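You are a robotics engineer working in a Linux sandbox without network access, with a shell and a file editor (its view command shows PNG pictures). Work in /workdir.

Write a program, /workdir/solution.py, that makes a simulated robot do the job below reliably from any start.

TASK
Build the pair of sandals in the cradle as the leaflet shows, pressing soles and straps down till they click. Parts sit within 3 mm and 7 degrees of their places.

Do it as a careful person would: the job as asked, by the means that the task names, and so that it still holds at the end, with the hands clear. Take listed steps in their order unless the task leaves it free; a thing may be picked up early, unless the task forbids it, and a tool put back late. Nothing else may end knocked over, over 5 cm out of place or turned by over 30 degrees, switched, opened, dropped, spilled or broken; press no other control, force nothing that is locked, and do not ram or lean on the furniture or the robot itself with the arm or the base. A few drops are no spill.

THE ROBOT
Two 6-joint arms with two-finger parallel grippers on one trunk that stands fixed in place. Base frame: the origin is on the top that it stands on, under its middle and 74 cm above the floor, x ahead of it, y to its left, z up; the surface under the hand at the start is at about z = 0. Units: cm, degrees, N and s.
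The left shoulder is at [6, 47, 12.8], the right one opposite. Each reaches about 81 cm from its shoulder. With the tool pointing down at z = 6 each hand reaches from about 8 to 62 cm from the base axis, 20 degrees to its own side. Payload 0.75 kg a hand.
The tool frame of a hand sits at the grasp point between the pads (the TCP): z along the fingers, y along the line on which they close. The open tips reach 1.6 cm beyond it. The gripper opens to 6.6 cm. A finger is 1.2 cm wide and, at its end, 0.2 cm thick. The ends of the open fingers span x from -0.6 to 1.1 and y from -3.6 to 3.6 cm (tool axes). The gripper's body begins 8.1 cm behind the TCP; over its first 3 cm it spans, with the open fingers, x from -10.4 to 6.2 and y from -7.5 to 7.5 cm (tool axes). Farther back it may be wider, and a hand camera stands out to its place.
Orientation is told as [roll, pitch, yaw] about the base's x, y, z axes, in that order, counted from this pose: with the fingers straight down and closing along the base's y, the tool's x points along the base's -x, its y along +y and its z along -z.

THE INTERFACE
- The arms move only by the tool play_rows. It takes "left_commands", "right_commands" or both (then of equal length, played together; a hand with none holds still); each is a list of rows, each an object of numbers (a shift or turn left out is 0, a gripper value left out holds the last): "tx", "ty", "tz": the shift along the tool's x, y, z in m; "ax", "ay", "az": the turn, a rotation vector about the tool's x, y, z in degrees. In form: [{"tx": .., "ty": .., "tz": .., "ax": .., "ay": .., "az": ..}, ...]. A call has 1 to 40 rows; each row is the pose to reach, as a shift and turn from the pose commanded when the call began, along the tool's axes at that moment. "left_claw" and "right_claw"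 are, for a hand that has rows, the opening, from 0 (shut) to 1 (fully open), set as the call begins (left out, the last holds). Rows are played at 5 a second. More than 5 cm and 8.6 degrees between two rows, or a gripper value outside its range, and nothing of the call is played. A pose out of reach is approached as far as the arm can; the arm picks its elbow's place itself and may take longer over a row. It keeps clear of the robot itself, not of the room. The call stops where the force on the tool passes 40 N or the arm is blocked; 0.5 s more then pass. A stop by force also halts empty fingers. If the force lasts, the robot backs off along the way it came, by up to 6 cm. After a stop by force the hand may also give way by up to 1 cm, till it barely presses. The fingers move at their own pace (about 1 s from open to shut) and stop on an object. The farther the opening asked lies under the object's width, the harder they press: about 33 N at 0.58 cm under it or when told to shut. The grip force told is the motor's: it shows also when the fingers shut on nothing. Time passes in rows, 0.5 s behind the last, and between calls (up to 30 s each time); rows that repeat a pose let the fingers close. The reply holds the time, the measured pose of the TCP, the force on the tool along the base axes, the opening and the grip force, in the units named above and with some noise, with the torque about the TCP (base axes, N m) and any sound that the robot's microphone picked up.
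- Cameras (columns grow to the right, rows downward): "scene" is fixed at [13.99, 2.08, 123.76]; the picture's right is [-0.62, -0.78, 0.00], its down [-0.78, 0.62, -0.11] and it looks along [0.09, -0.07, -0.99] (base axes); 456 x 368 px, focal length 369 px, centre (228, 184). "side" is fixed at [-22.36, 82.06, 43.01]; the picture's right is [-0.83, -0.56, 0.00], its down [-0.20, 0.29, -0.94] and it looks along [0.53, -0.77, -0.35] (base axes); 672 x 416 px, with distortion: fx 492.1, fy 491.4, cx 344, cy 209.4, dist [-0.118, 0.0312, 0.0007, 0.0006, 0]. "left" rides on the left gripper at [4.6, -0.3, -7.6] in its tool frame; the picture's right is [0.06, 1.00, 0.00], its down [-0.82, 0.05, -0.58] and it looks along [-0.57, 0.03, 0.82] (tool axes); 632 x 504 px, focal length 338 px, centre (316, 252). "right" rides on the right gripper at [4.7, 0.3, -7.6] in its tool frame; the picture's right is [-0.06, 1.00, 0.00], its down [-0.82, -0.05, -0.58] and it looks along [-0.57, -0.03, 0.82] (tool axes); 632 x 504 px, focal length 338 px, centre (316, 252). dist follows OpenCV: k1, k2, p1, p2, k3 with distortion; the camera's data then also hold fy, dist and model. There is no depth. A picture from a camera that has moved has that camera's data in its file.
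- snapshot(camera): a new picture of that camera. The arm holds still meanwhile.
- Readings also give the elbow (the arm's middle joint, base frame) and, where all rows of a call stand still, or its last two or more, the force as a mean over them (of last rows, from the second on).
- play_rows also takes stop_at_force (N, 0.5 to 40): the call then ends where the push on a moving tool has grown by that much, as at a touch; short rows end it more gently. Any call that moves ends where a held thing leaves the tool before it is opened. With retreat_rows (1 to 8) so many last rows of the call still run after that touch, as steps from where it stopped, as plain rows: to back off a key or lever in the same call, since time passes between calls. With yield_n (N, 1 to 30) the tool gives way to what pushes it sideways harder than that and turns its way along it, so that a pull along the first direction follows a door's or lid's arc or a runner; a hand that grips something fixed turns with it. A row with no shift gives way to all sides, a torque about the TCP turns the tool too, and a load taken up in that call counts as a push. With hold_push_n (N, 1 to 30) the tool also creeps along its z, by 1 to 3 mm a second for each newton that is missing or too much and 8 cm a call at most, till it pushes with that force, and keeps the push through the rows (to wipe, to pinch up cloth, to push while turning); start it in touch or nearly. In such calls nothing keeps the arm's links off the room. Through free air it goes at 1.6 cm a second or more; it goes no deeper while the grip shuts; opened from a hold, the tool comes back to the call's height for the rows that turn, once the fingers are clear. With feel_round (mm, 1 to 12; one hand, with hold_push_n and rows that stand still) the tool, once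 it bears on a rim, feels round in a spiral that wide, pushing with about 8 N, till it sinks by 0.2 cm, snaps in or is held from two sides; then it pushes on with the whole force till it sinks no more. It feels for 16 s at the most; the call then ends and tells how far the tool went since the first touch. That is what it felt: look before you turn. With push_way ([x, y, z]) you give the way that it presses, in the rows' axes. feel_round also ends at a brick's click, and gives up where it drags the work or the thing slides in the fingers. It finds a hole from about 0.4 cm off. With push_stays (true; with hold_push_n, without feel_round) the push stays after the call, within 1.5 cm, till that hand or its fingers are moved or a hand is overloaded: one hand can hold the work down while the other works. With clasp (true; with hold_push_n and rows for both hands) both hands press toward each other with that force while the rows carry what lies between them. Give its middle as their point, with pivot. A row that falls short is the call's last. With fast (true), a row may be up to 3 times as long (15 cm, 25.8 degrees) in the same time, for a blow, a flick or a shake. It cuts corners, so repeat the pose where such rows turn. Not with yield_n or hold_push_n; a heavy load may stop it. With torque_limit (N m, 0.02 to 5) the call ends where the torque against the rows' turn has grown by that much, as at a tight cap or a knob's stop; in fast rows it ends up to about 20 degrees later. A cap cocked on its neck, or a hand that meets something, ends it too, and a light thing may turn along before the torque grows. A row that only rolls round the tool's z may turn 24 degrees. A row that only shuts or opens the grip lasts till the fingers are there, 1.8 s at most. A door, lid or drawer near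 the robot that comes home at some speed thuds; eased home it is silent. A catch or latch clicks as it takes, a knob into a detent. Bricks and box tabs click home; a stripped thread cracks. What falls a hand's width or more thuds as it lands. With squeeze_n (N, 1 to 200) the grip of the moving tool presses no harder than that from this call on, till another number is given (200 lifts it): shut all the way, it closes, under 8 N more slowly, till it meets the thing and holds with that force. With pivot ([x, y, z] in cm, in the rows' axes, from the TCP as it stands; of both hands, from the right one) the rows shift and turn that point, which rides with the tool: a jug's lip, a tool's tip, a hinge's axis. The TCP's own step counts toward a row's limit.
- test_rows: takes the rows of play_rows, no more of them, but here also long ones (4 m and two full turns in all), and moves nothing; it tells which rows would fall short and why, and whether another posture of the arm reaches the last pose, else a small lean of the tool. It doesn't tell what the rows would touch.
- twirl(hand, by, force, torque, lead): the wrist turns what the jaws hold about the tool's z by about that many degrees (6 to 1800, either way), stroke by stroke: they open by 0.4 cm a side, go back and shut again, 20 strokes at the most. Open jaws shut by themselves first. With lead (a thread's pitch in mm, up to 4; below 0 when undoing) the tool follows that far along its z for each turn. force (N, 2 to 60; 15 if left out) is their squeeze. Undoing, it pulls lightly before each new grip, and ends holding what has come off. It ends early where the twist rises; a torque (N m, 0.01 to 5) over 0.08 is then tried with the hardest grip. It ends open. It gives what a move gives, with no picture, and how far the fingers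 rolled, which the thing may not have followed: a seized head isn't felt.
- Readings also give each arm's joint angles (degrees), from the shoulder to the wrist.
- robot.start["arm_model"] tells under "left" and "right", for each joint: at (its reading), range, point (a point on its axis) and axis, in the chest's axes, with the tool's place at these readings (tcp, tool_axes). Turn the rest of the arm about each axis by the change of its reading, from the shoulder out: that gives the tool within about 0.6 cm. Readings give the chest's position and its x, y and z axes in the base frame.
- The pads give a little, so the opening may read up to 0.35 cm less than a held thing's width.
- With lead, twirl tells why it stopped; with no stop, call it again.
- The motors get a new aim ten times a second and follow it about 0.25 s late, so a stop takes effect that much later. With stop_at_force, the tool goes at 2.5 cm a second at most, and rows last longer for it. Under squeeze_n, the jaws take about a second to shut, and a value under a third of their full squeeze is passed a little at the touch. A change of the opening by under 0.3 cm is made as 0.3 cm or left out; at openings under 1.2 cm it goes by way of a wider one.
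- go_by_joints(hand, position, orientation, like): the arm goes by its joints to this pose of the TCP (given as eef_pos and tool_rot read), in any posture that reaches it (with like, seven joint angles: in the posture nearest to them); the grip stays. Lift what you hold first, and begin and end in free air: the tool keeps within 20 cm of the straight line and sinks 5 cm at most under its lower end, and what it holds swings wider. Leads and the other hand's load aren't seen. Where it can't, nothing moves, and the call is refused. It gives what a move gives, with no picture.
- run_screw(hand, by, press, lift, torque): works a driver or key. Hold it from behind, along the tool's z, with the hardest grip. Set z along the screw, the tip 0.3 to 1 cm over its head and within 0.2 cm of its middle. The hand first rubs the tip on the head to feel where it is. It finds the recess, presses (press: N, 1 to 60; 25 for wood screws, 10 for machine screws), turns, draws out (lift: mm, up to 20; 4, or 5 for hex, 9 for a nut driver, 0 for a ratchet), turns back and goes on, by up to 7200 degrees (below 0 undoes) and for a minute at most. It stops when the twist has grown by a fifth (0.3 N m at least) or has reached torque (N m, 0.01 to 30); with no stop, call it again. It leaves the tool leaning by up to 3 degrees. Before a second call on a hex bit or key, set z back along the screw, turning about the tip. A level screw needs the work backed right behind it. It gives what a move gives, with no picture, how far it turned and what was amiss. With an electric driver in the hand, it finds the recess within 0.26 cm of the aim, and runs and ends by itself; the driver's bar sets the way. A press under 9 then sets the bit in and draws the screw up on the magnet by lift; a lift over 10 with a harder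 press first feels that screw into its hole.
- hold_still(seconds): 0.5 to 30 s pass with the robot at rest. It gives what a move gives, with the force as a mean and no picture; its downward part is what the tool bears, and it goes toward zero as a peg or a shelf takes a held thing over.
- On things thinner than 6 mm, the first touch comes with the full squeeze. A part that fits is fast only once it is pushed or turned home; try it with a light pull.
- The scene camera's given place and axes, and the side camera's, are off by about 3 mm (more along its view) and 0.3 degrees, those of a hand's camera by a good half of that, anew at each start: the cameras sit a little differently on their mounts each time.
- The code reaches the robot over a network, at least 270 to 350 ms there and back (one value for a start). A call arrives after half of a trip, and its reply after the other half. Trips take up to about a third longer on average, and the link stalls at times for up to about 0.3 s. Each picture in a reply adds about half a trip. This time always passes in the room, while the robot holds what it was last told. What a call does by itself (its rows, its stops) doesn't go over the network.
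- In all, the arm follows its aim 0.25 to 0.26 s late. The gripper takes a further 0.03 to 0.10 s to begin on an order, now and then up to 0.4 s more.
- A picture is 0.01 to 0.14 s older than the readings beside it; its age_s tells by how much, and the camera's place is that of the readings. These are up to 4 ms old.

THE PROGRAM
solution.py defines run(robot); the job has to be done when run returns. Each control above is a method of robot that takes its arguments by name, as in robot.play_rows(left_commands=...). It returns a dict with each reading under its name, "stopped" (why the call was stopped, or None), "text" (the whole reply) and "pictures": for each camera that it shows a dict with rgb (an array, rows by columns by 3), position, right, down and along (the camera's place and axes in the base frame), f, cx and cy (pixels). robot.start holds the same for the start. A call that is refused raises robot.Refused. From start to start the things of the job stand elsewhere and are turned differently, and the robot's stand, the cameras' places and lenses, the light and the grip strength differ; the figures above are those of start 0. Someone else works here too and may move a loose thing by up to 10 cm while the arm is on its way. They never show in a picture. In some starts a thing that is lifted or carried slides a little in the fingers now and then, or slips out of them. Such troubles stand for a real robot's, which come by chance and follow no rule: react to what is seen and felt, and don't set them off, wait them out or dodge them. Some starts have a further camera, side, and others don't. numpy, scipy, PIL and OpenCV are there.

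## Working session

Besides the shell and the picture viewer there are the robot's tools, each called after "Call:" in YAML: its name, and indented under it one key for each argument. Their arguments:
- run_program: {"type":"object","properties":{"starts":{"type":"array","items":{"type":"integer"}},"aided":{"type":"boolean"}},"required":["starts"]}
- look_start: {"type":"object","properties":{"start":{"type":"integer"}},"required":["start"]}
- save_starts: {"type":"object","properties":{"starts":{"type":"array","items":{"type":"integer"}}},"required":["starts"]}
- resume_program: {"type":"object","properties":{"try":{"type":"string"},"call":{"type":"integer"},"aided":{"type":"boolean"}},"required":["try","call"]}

Start 0 reads:
t: 0.0
left_eef_pos: [39.63, 46.94, 28.1]
left_tool_rot: [0.1, 1.1, 0.1]
left_contact_force: [-0.2, -0.7, 0.3]
left_wrist_torque: [0.02, 0.0, 0.0]
left_opening: 6.6
left_finger_force: 0.1
left_joint angles: [0.2, -2.9, 0.0, 83.3, -0.1, 100.7, 0.3]
left_elbow: [10.51, 46.98, 43.1]
right_eef_pos: [38.37, -46.41, 28.75]
right_tool_rot: [-0.1, 1.1, 0.0]
right_contact_force: [0.2, 0.5, -0.7]
right_wrist_torque: [-0.02, -0.02, 0.0]
right_opening: 6.6
right_finger_force: 0.0
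right_joint angles: [1.1, -5.1, 0.0, 84.5, -0.1, 101.7, 1.0]
right_elbow: [9.31, -46.92, 43.2]
chest position: [-0.01, -0.01, 12.8]
chest axes: [[1.0, -0.0002, 0.0], [0.0002, 1.0, 0.0], [0.0, 0.0, 1.0]]
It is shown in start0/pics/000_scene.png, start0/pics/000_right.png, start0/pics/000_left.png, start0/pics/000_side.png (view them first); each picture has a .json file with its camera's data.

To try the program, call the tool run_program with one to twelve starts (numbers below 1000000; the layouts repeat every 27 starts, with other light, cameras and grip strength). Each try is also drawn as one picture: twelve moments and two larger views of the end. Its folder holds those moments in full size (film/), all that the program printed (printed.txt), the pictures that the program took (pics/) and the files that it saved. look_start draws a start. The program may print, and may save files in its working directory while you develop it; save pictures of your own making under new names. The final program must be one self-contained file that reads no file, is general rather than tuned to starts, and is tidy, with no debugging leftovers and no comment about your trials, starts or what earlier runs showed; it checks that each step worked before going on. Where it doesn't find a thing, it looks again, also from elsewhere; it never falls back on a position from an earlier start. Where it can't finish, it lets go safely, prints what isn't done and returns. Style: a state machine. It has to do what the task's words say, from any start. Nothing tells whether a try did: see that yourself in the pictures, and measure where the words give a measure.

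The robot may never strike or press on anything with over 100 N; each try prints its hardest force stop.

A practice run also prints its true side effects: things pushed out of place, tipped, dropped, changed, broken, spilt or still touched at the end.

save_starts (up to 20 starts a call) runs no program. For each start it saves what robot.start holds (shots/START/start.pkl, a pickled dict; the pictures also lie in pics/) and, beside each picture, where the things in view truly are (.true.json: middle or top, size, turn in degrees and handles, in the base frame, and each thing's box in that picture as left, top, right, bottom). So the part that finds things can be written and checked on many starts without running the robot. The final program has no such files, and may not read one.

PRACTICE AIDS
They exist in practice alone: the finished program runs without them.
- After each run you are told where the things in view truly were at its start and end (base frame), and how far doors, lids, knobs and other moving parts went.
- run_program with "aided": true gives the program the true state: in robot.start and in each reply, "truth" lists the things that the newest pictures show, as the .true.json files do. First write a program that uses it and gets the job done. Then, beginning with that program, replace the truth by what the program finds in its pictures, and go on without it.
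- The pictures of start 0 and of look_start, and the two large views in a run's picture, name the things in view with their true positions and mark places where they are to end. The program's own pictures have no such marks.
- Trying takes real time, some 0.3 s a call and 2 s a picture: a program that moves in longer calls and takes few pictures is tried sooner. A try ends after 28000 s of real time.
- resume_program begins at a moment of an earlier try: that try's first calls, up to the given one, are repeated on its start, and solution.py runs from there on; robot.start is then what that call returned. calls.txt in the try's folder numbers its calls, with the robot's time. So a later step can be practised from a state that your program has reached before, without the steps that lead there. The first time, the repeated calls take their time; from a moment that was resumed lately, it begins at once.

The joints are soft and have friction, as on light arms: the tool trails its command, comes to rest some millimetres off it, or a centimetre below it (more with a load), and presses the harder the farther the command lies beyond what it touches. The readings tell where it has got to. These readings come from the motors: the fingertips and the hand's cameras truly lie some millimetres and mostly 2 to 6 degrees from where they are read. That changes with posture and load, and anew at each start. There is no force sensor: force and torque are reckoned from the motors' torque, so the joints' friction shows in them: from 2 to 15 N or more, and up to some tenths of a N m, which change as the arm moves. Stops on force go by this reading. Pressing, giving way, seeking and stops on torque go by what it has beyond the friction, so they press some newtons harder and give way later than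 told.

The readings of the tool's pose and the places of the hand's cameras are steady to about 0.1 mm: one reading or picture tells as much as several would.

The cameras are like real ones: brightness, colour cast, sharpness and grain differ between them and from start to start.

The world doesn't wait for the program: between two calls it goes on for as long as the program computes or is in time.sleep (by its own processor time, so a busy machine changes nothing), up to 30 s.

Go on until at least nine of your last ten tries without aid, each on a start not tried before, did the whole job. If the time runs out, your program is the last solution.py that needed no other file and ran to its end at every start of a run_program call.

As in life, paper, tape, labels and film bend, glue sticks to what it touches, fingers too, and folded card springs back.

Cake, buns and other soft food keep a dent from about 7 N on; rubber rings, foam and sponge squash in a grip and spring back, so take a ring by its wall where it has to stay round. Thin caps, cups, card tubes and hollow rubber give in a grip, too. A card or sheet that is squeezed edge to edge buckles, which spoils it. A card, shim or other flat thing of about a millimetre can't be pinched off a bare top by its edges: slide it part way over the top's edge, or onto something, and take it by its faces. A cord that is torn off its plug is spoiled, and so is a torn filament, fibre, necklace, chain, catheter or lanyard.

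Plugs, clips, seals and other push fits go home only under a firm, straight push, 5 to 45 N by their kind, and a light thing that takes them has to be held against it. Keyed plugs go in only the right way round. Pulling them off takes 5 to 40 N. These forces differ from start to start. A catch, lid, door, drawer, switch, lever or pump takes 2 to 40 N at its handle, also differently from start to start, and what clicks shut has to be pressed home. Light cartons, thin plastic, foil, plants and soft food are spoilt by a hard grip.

```bash
cd /workdir; ls -laR . | head -60; cat start0/pics/*.json; nproc; python3 --version
```

```text
.:
total 16
drwxr-xr-x  4 agent agent 4096 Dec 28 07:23 .
drwxr-xr-x 22 root  root  4096 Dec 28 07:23 ..
drwxr-xr-x  2 agent agent 4096 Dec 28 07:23 pics
drwxr-xr-x  3 agent agent 4096 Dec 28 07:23 start0

./pics:
total 8
drwxr-xr-x 2 agent agent 4096 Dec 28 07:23 .
drwxr-xr-x 4 agent agent 4096 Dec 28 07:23 ..

./start0:
total 12
drwxr-xr-x 3 agent agent 4096 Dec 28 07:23 .
drwxr-xr-x 4 agent agent 4096 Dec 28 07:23 ..
drwxr-xr-x 2 agent agent 4096 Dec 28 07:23 pics

./start0/pics:
total 1468
drwxr-xr-x 2 agent agent   4096 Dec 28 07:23 .
drwxr-xr-x 3 agent agent   4096 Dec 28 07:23 ..
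-rw-r--r-- 1 agent agent    195 Jan  1  1970 000_left.json
-rw-r--r-- 1 agent agent 427064 Jan  1  1970 000_left.png
-rw-r--r-- 1 agent agent    195 Jan  1  1970 000_right.json
-rw-r--r-- 1 agent agent 413194 Jan  1  1970 000_right.png
-rw-r--r-- 1 agent agent    193 Jan  1  1970 000_scene.json
-rw-r--r-- 1 agent agent 264080 Jan  1  1970 000_scene.png
-rw-r--r-- 1 agent agent    272 Jan  1  1970 000_side.json
-rw-r--r-- 1 agent agent 367118 Jan  1  1970 000_side.png
{"position": [35.22, 46.54, 35.71], "right": [-0.0629, 0.9981, 0.0019], "down": [0.8279, 0.0511, 0.5585], "along": [0.5572, 0.0367, -0.8295], "f": 338.2, "cx": 316.0, "cy": 252.0, "age_s": 0.039}{"position": [33.92, -46.07, 36.48], "right": [0.0586, 0.9982, -0.0045], "down": [0.8278, -0.046, 0.5591], "along": [0.558, -0.0365, -0.8291], "f": 338.2, "cx": 316.0, "cy": 252.0, "age_s": 0.05}{"position": [13.99, 2.08, 123.76], "right": [-0.62, -0.7846, 0.0], "down": [-0.7796, 0.616, -0.1128], "along": [0.0885, -0.0699, -0.9936], "f": 368.8, "cx": 228.0, "cy": 184.0, "age_s": 0.025}{"position": [-22.36, 82.06, 43.01], "right": [-0.8269, -0.5623, 0.0], "down": [-0.1968, 0.2895, -0.9367], "along": [0.5268, -0.7746, -0.35], "f": 492.1, "cx": 344.0, "cy": 209.4, "fy": 491.4, "dist": [-0.118, 0.0312, 0.0007, 0.0006, 0], "model": "radial", "age_s": 0.053}2
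Python 3.13.15
```

View /workdir/start0/pics/000_scene.png

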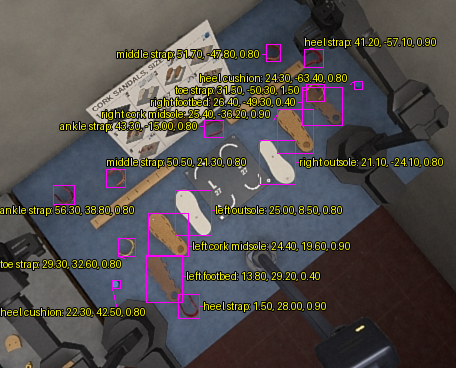

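View /workdir/start0/pics/000_right.png

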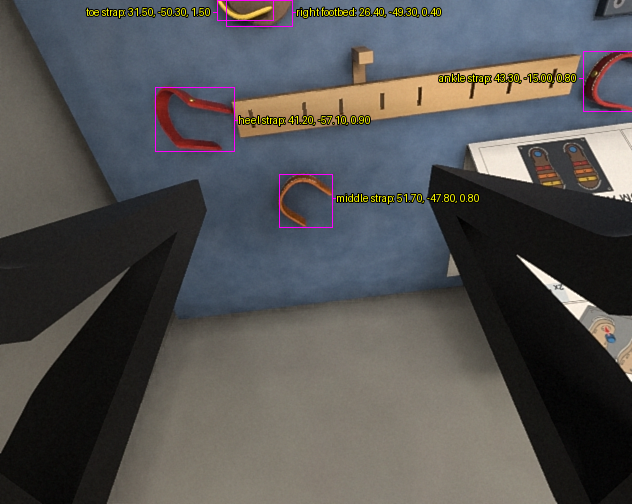

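View /workdir/start0/pics/000_left.png

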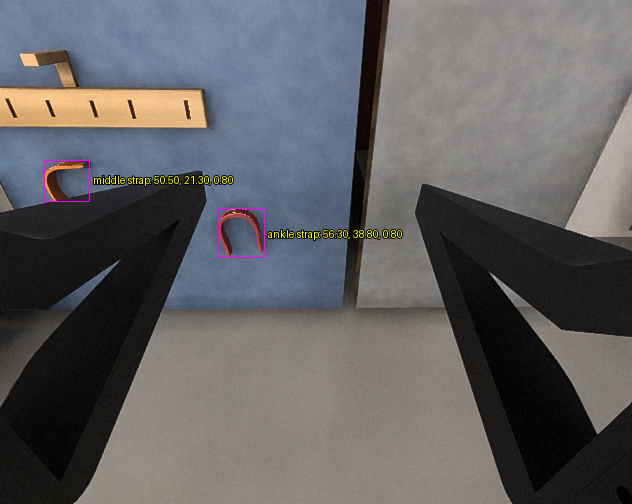

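View /workdir/start0/pics/000_side.png

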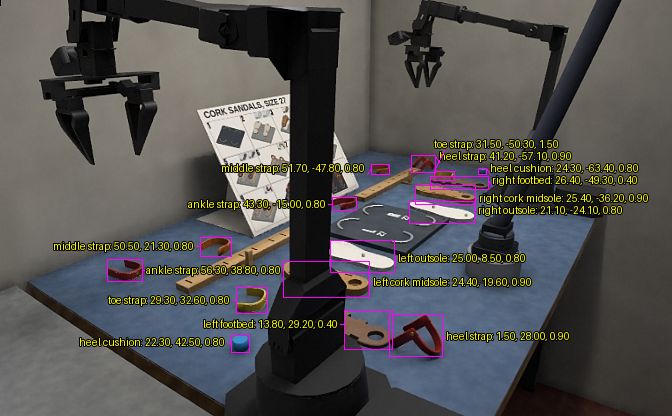

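Call:
save_starts:
  starts: [0,1,2,3,4,5,6,7,8,9,10,11,12,13,14,15,16,17,18,19]

```text
shots/0: start.pkl, pics/000_scene.true.json, pics/000_right.true.json, pics/000_left.true.json, pics/000_side.true.json
shots/1: start.pkl, pics/000_scene.true.json, pics/000_right.true.json, pics/000_left.true.json, pics/000_side.true.json
shots/2: start.pkl, pics/000_scene.true.json, pics/000_right.true.json, pics/000_left.true.json, pics/000_side.true.json
shots/3: start.pkl, pics/000_scene.true.json, pics/000_right.true.json, pics/000_left.true.json, pics/000_side.true.json
shots/4: start.pkl, pics/000_scene.true.json, pics/000_right.true.json, pics/000_left.true.json, pics/000_side.true.json
shots/5: start.pkl, pics/000_scene.true.json, pics/000_right.true.json, pics/000_left.true.json, pics/000_side.true.json
shots/6: start.pkl, pics/000_scene.true.json, pics/000_right.true.json, pics/000_left.true.json, pics/000_side.true.json
shots/7: start.pkl, pics/000_scene.true.json, pics/000_right.true.json, pics/000_left.true.json, pics/000_side.true.json
shots/8: start.pkl, pics/000_scene.true.json, pics/000_right.true.json, pics/000_left.true.json, pics/000_side.true.json
shots/9: start.pkl, pics/000_scene.true.json, pics/000_right.true.json, pics/000_left.true.json, pics/000_side.true.json
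shots/10: start.pkl, pics/000_scene.true.json, pics/000_right.true.json, pics/000_left.true.json, pics/000_side.true.json
shots/11: start.pkl, pics/000_scene.true.json, pics/000_right.true.json, pics/000_left.true.json, pics/000_side.true.json
shots/12: start.pkl, pics/000_scene.true.json, pics/000_right.true.json, pics/000_left.true.json, pics/000_side.true.json
shots/13: start.pkl, pics/000_scene.true.json, pics/000_right.true.json, pics/000_left.true.json, pics/000_side.true.json
shots/14: start.pkl, pics/000_scene.true.json, pics/000_right.true.json, pics/000_left.true.json, pics/000_side.true.json
shots/15: start.pkl, pics/000_scene.true.json, pics/000_right.true.json, pics/000_left.true.json, pics/000_side.true.json
shots/16: start.pkl, pics/000_scene.true.json, pics/000_right.true.json, pics/000_left.true.json, pics/000_side.true.json
shots/17: start.pkl, pics/000_scene.true.json, pics/000_right.true.json, pics/000_left.true.json, pics/000_side.true.json
shots/18: start.pkl, pics/000_scene.true.json, pics/000_right.true.json, pics/000_left.true.json, pics/000_side.true.json
shots/19: start.pkl, pics/000_scene.true.json, pics/000_right.true.json, pics/000_left.true.json, pics/000_side.true.json
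```

Call:
save_starts:
  starts: [20,21,22,23,24,25,26]

```text
shots/20: start.pkl, pics/000_scene.true.json, pics/000_right.true.json, pics/000_left.true.json, pics/000_side.true.json
shots/21: start.pkl, pics/000_scene.true.json, pics/000_right.true.json, pics/000_left.true.json, pics/000_side.true.json
shots/22: start.pkl, pics/000_scene.true.json, pics/000_right.true.json, pics/000_left.true.json, pics/000_side.true.json
shots/23: start.pkl, pics/000_scene.true.json, pics/000_right.true.json, pics/000_left.true.json, pics/000_side.true.json
shots/24: start.pkl, pics/000_scene.true.json, pics/000_right.true.json, pics/000_left.true.json, pics/000_side.true.json
shots/25: start.pkl, pics/000_scene.true.json, pics/000_right.true.json, pics/000_left.true.json, pics/000_side.true.json
shots/26: start.pkl, pics/000_scene.true.json, pics/000_right.true.json, pics/000_left.true.json, pics/000_side.true.json
```

```bash
cd /workdir; ls -R shots/0; cat shots/0/pics/000_scene.true.json; python3 -c "
import pickle
d=pickle.load(open('shots/0/start.pkl','rb'))
for k,v in d.items():
    if k=='pictures':
        for c,p in v.items(): print(c,{a:(b.shape if hasattr(b,'shape') else b) for a,b in p.items()})
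    else: print(k,v)
"; pip list 2>/dev/null; free -g
```

```text
shots/0:
pics
start.pkl

shots/0/pics:
000_left.json
000_left.png
000_left.true.json
000_right.json
000_right.png
000_right.true.json
000_scene.json
000_scene.png
000_scene.true.json
000_side.json
000_side.png
000_side.true.json
{"time_s": 0.0, "things": [{"name": "left outsole", "centre": [25.0, 8.5, 0.8], "size": [17.2, 6.8, 1.6], "yaw": -3.0, "tilt": 0, "foot_top_z": [0.0, 1.6], "box": [175, 190, 211, 235]}, {"name": "heel cushion", "centre": [22.3, 42.5, 0.8], "size": [2.3, 2.3, 1.6], "yaw": -6.0, "tilt": 0, "foot_top_z": [0.0, 1.6], "box": [112, 280, 120, 288]}, {"name": "right outsole", "centre": [21.1, -24.1, 0.8], "size": [17.2, 6.8, 1.6], "yaw": 175.0, "tilt": 0, "foot_top_z": [0.0, 1.6], "box": [259, 140, 295, 184]}, {"name": "heel cushion", "centre": [24.3, -63.4, 0.8], "size": [2.3, 2.3, 1.6], "yaw": -152.0, "tilt": 0, "foot_top_z": [0.0, 1.6], "box": [354, 81, 362, 89]}, {"name": "left cork midsole", "centre": [24.4, 19.6, 0.9], "size": [17.2, 6.8, 1.8], "yaw": 5.0, "tilt": 0, "foot_top_z": [0.0, 1.8], "box": [148, 213, 188, 256]}, {"name": "left footbed", "centre": [13.8, 29.2, 0.4], "size": [17.1, 6.7, 0.7], "yaw": -4.0, "tilt": 0, "foot_top_z": [0.0, 0.7], "box": [146, 255, 182, 302]}, {"name": "heel strap", "centre": [1.5, 28.0, 0.9], "size": [5.2, 4.4, 5.2], "yaw": 0.0, "tilt": 45, "foot_top_z": [-2.8, 4.5], "box": [178, 294, 199, 318]}, {"name": "ankle strap", "centre": [56.3, 38.8, 0.8], "size": [1.6, 4.7, 5.8], "yaw": 138.0, "tilt": 90, "foot_top_z": [0.0, 1.6], "box": [53, 185, 74, 204]}, {"name": "middle strap", "centre": [50.5, 21.3, 0.8], "size": [1.6, 5.4, 4.8], "yaw": 147.0, "tilt": 90, "foot_top_z": [0.0, 1.6], "box": [106, 169, 125, 187]}, {"name": "toe strap", "centre": [29.3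, 32.6, 0.8], "size": [1.6, 5.5, 4.0], "yaw": 53.0, "tilt": 90, "foot_top_z": [0.0, 1.6], "box": [118, 238, 135, 256]}, {"name": "right cork midsole", "centre": [25.4, -36.2, 0.9], "size": [17.2, 6.8, 1.8], "yaw": -5.0, "tilt": 0, "foot_top_z": [0.0, 1.8], "box": [277, 109, 313, 153]}, {"name": "right footbed", "centre": [26.4, -49.3, 0.4], "size": [17.1, 6.7, 0.7], "yaw": 5.0, "tilt": 0, "foot_top_z": [0.0, 0.7], "box": [302, 87, 342, 125]}, {"name": "heel strap", "centre": [41.2, -57.1, 0.9], "size": [5.2, 4.4, 5.2], "yaw": 57.0, "tilt": 45, "foot_top_z": [-2.8, 4.5], "box": [304, 49, 323, 67]}, {"name": "ankle strap", "centre": [43.3, -15.0, 0.8], "size": [1.6, 4.7, 5.8], "yaw": -165.0, "tilt": 90, "foot_top_z": [0.0, 1.6], "box": [204, 120, 223, 137]}, {"name": "middle strap", "centre": [51.7, -47.8, 0.8], "size": [1.6, 5.4, 4.8], "yaw": 104.0, "tilt": 90, "foot_top_z": [0.0, 1.6], "box": [266, 44, 280, 61]}, {"name": "toe strap", "centre": [31.5, -50.3, 1.5], "size": [1.6, 5.5, 4.0], "yaw": 58.0, "tilt": 90, "foot_top_z": [0.7, 2.3], "box": [306, 84, 324, 101]}]}stopped None
text t: 0.0
left_eef_pos: [39.63, 46.94, 28.1]
left_tool_rot: [0.1, 1.1, 0.1]
left_contact_force: [-0.2, -0.7, 0.3]
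left_wrist_torque: [0.02, 0.0, 0.0]
left_opening: 6.6
left_finger_force: 0.1
left_joint angles: [0.2, -2.9, 0.0, 83.3, -0.1, 100.7, 0.3]
left_elbow: [10.51, 46.98, 43.1]
right_eef_pos: [38.37, -46.41, 28.75]
right_tool_rot: [-0.1, 1.1, 0.0]
right_contact_force: [0.2, 0.5, -0.7]
right_wrist_torque: [-0.02, -0.02, 0.0]
right_opening: 6.6
right_finger_force: 0.0
right_joint angles: [1.1, -5.1, 0.0, 84.5, -0.1, 101.7, 1.0]
right_elbow: [9.31, -46.92, 43.2]
chest position: [-0.01, -0.01, 12.8]
chest axes: [[1.0, -0.0002, 0.0], [0.0002, 1.0, 0.0], [0.0, 0.0, 1.0]]
t 0.0
left_eef_pos [39.63, 46.94, 28.1]
left_tool_rot [0.1, 1.1, 0.1]
left_contact_force [-0.2, -0.7, 0.3]
left_wrist_torque [0.02, 0.0, 0.0]
left_opening 6.6
left_finger_force 0.1
left_joint angles [0.2, -2.9, 0.0, 83.3, -0.1, 100.7, 0.3]
left_elbow [10.51, 46.98, 43.1]
right_eef_pos [38.37, -46.41, 28.75]
right_tool_rot [-0.1, 1.1, 0.0]
right_contact_force [0.2, 0.5, -0.7]
right_wrist_torque [-0.02, -0.02, 0.0]
right_opening 6.6
right_finger_force 0.0
right_joint angles [1.1, -5.1, 0.0, 84.5, -0.1, 101.7, 1.0]
right_elbow [9.31, -46.92, 43.2]
chest position [-0.01, -0.01, 12.8]
chest axes [[1.0, -0.0002, 0.0], [0.0002, 1.0, 0.0], [0.0, 0.0, 1.0]]
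scene {'position': (3,), 'right': (3,), 'down': (3,), 'along': (3,), 'f': 368.8, 'cx': 228.0, 'cy': 184.0, 'age_s': 0.025, 'rgb': (368, 456, 3)}
right {'position': (3,), 'right': (3,), 'down': (3,), 'along': (3,), 'f': 338.2, 'cx': 316.0, 'cy': 252.0, 'age_s': 0.05, 'rgb': (504, 632, 3)}
left {'position': (3,), 'right': (3,), 'down': (3,), 'along': (3,), 'f': 338.2, 'cx': 316.0, 'cy': 252.0, 'age_s': 0.039, 'rgb': (504, 632, 3)}
side {'position': (3,), 'right': (3,), 'down': (3,), 'along': (3,), 'f': 492.1, 'cx': 344.0, 'cy': 209.4, 'fy': 491.4, 'dist': (5,), 'model': 'radial', 'age_s': 0.053, 'rgb': (416, 672, 3)}
arm_model {'left': {'at': [0.2, -2.87, 0.0, 83.26, -0.09, 100.74, 0.29], 'range': [[-175.0, 175.0], [-104.0, 70.0], [0.0, 0.0], [2.0, 178.0], [-175.0, 175.0], [-105.0, 126.0], [-175.0, 175.0]], 'point': [[6.0, 47.0, -4.8], [6.0, 47.0, 0.0], [6.0, 47.0, 0.0], [10.45, 46.98, 30.26], [30.17, 46.91, 33.6], [40.03, 46.88, 35.27], [39.82, 46.9, 24.8]], 'axis': [[0.0, 0.0, -1.0], [0.0035, 1.0, 0.0], [0.0, 0.0, 0.0], [0.0035, 1.0, 0.0], [-0.986, 0.0035, -0.1668], [0.0033, 1.0, 0.0016], [0.0198, -0.0016, 0.9998]], 'slides': [False, False, False, False, False, False, False], 'tcp': [39.64, 46.91, 15.3], 'tool_axes': [[-0.9998, -0.0026, 0.019], [-0.0026, 1.0, 0.0017], [-0.019, 0.0016, -0.9998]]}, 'right': {'at': [1.12, -5.08, 0.0, 84.47, -0.11, 101.72, 1.02], 'range': [[-175.0, 175.0], [-104.0, 70.0], [0.0, 0.0], [2.0, 178.0], [-175.0, 175.0], [-105.0, 126.0], [-175.0, 175.0]], 'point': [[6.0, -47.0, -4.8], [6.0, -47.0, 0.0], [6.0, -47.0, 0.0], [9.27, -46.94, 30.41], [28.93, -46.55, 34.09], [38.76, -46.36, 35.93], [38.55, -46.38, 25.46]], 'axis': [[0.0, 0.0, 1.0], [-0.0196, 0.9998, 0.0], [0.0, 0.0, 0.0], [-0.0196, 0.9998, 0.0], [0.9827, 0.0193, 0.1841], [-0.0193, 0.9998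, -0.0019], [-0.0194, -0.0023, -0.9998]], 'slides': [False, False, False, False, False, False, False], 'tcp': [38.38, -46.4, 15.96], 'tool_axes': [[-0.9998, -0.0007, 0.0186], [-0.0007, 1.0, -0.0023], [-0.0186, -0.0023, -0.9998]]}}
               total        used        free      shared  buff/cache   available
Mem:               3           0           3           0           0           3
Swap:              0           0           0
```

```bash
cd /workdir; python3 -c "
import cv2,numpy as np,scipy; print(cv2.__version__,np.__version__,scipy.__version__)
for c in ['scene','side']:
    im=cv2.imread(f'shots/0/pics/000_{c}.png'); cv2.imwrite(f'pics/{c}0.png',cv2.resize(im,None,fx=3 if c=='scene' else 2.5,fy=3 if c=='scene' else 2.5,interpolation=cv2.INTER_CUBIC))
ims=[cv2.imread(f'shots/{i}/pics/000_scene.png') for i in range(27)]
print([i.shape for i in ims])
"; python3 -c "import sys,pkgutil; print([m.name for m in pkgutil.iter_modules() if 'site-packages' in str(m.module_finder)])"; which gcc g++ cc
```

```text
4.12.0 2.3.5 1.16.1
[(368, 456, 3), (368, 456, 3), (368, 456, 3), (368, 456, 3), (368, 456, 3), (368, 456, 3), (368, 456, 3), (368, 456, 3), (368, 456, 3), (368, 456, 3), (368, 456, 3), (368, 456, 3), (368, 456, 3), (368, 456, 3), (368, 456, 3), (368, 456, 3), (368, 456, 3), (368, 456, 3), (368, 456, 3), (368, 456, 3), (368, 456, 3), (368, 456, 3), (368, 456, 3), (368, 456, 3), (368, 456, 3), (368, 456, 3), (368, 456, 3)]
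['OpenGL', 'PIL', 'absl', 'etils', 'fsspec', 'glfw', 'importlib_resources', 'mujoco', 'numpy', 'scipy', 'typing_extensions', 'zipp']which: no gcc in (/usr/local/sbin:/usr/local/bin:/usr/sbin:/usr/bin:/sbin:/bin)
which: no g++ in (/usr/local/sbin:/usr/local/bin:/usr/sbin:/usr/bin:/sbin:/bin)
which: no cc in (/usr/local/sbin:/usr/local/bin:/usr/sbin:/usr/bin:/sbin:/bin)
```

View /workdir/pics/scene0.png

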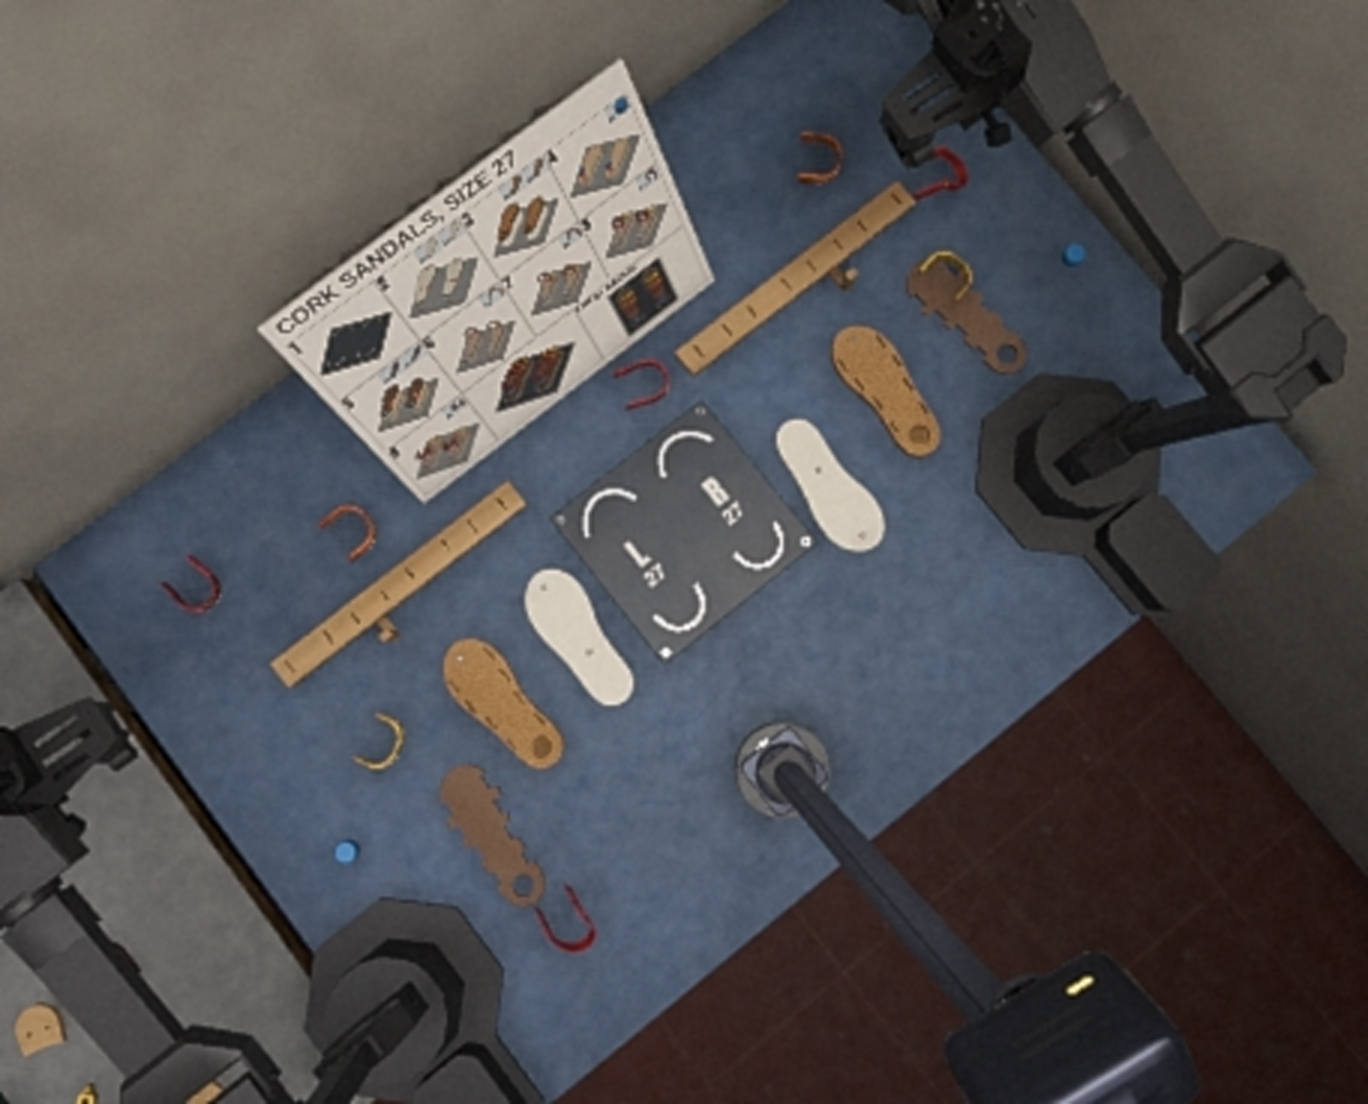

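View /workdir/pics/side0.png

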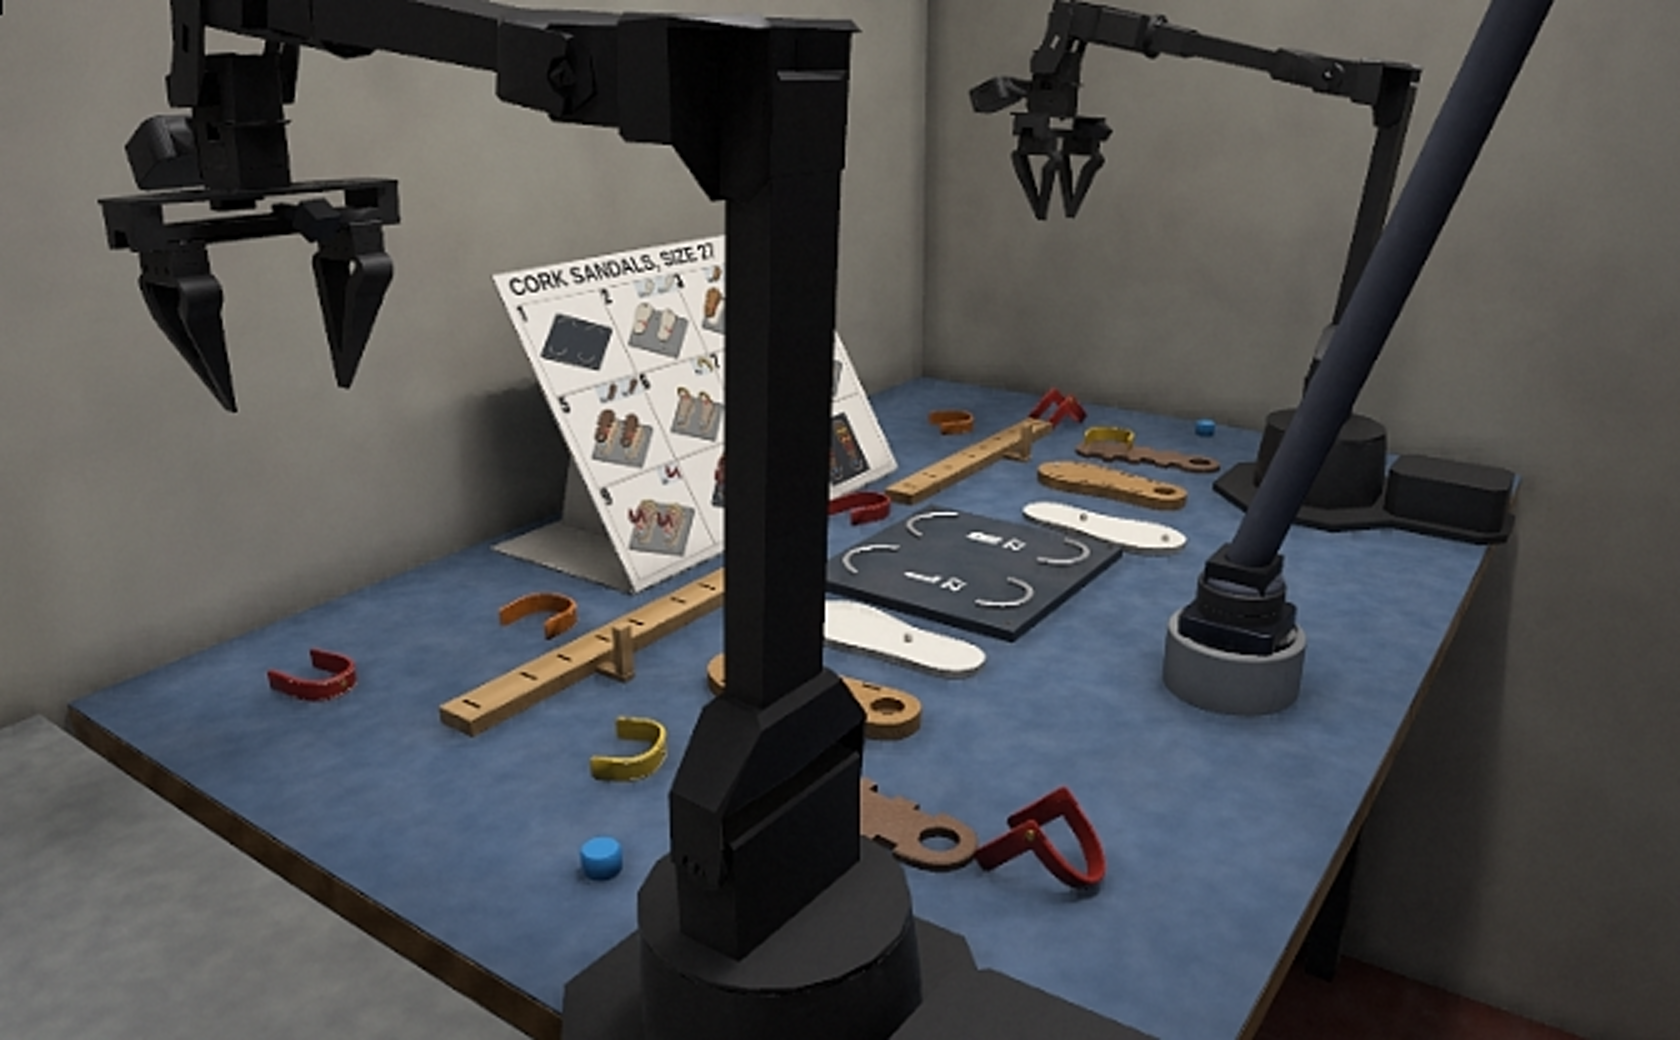

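```bash
cd /workdir; python3 -c "
import cv2,numpy as np
ims=[cv2.imread(f'shots/{i}/pics/000_scene.png') for i in range(27)]
for i,im in enumerate(ims): cv2.putText(im,str(i),(5,25),0,0.9,(0,255,255),2)
for k in range(3):
    g=np.vstack([np.hstack(ims[k*9+r*3:k*9+r*3+3]) for r in range(3)])
    cv2.imwrite(f'pics/grid{k}.png',cv2.resize(g,None,fx=1.3,fy=1.3,interpolation=cv2.INTER_CUBIC))
"
```

```text
(no output)
```

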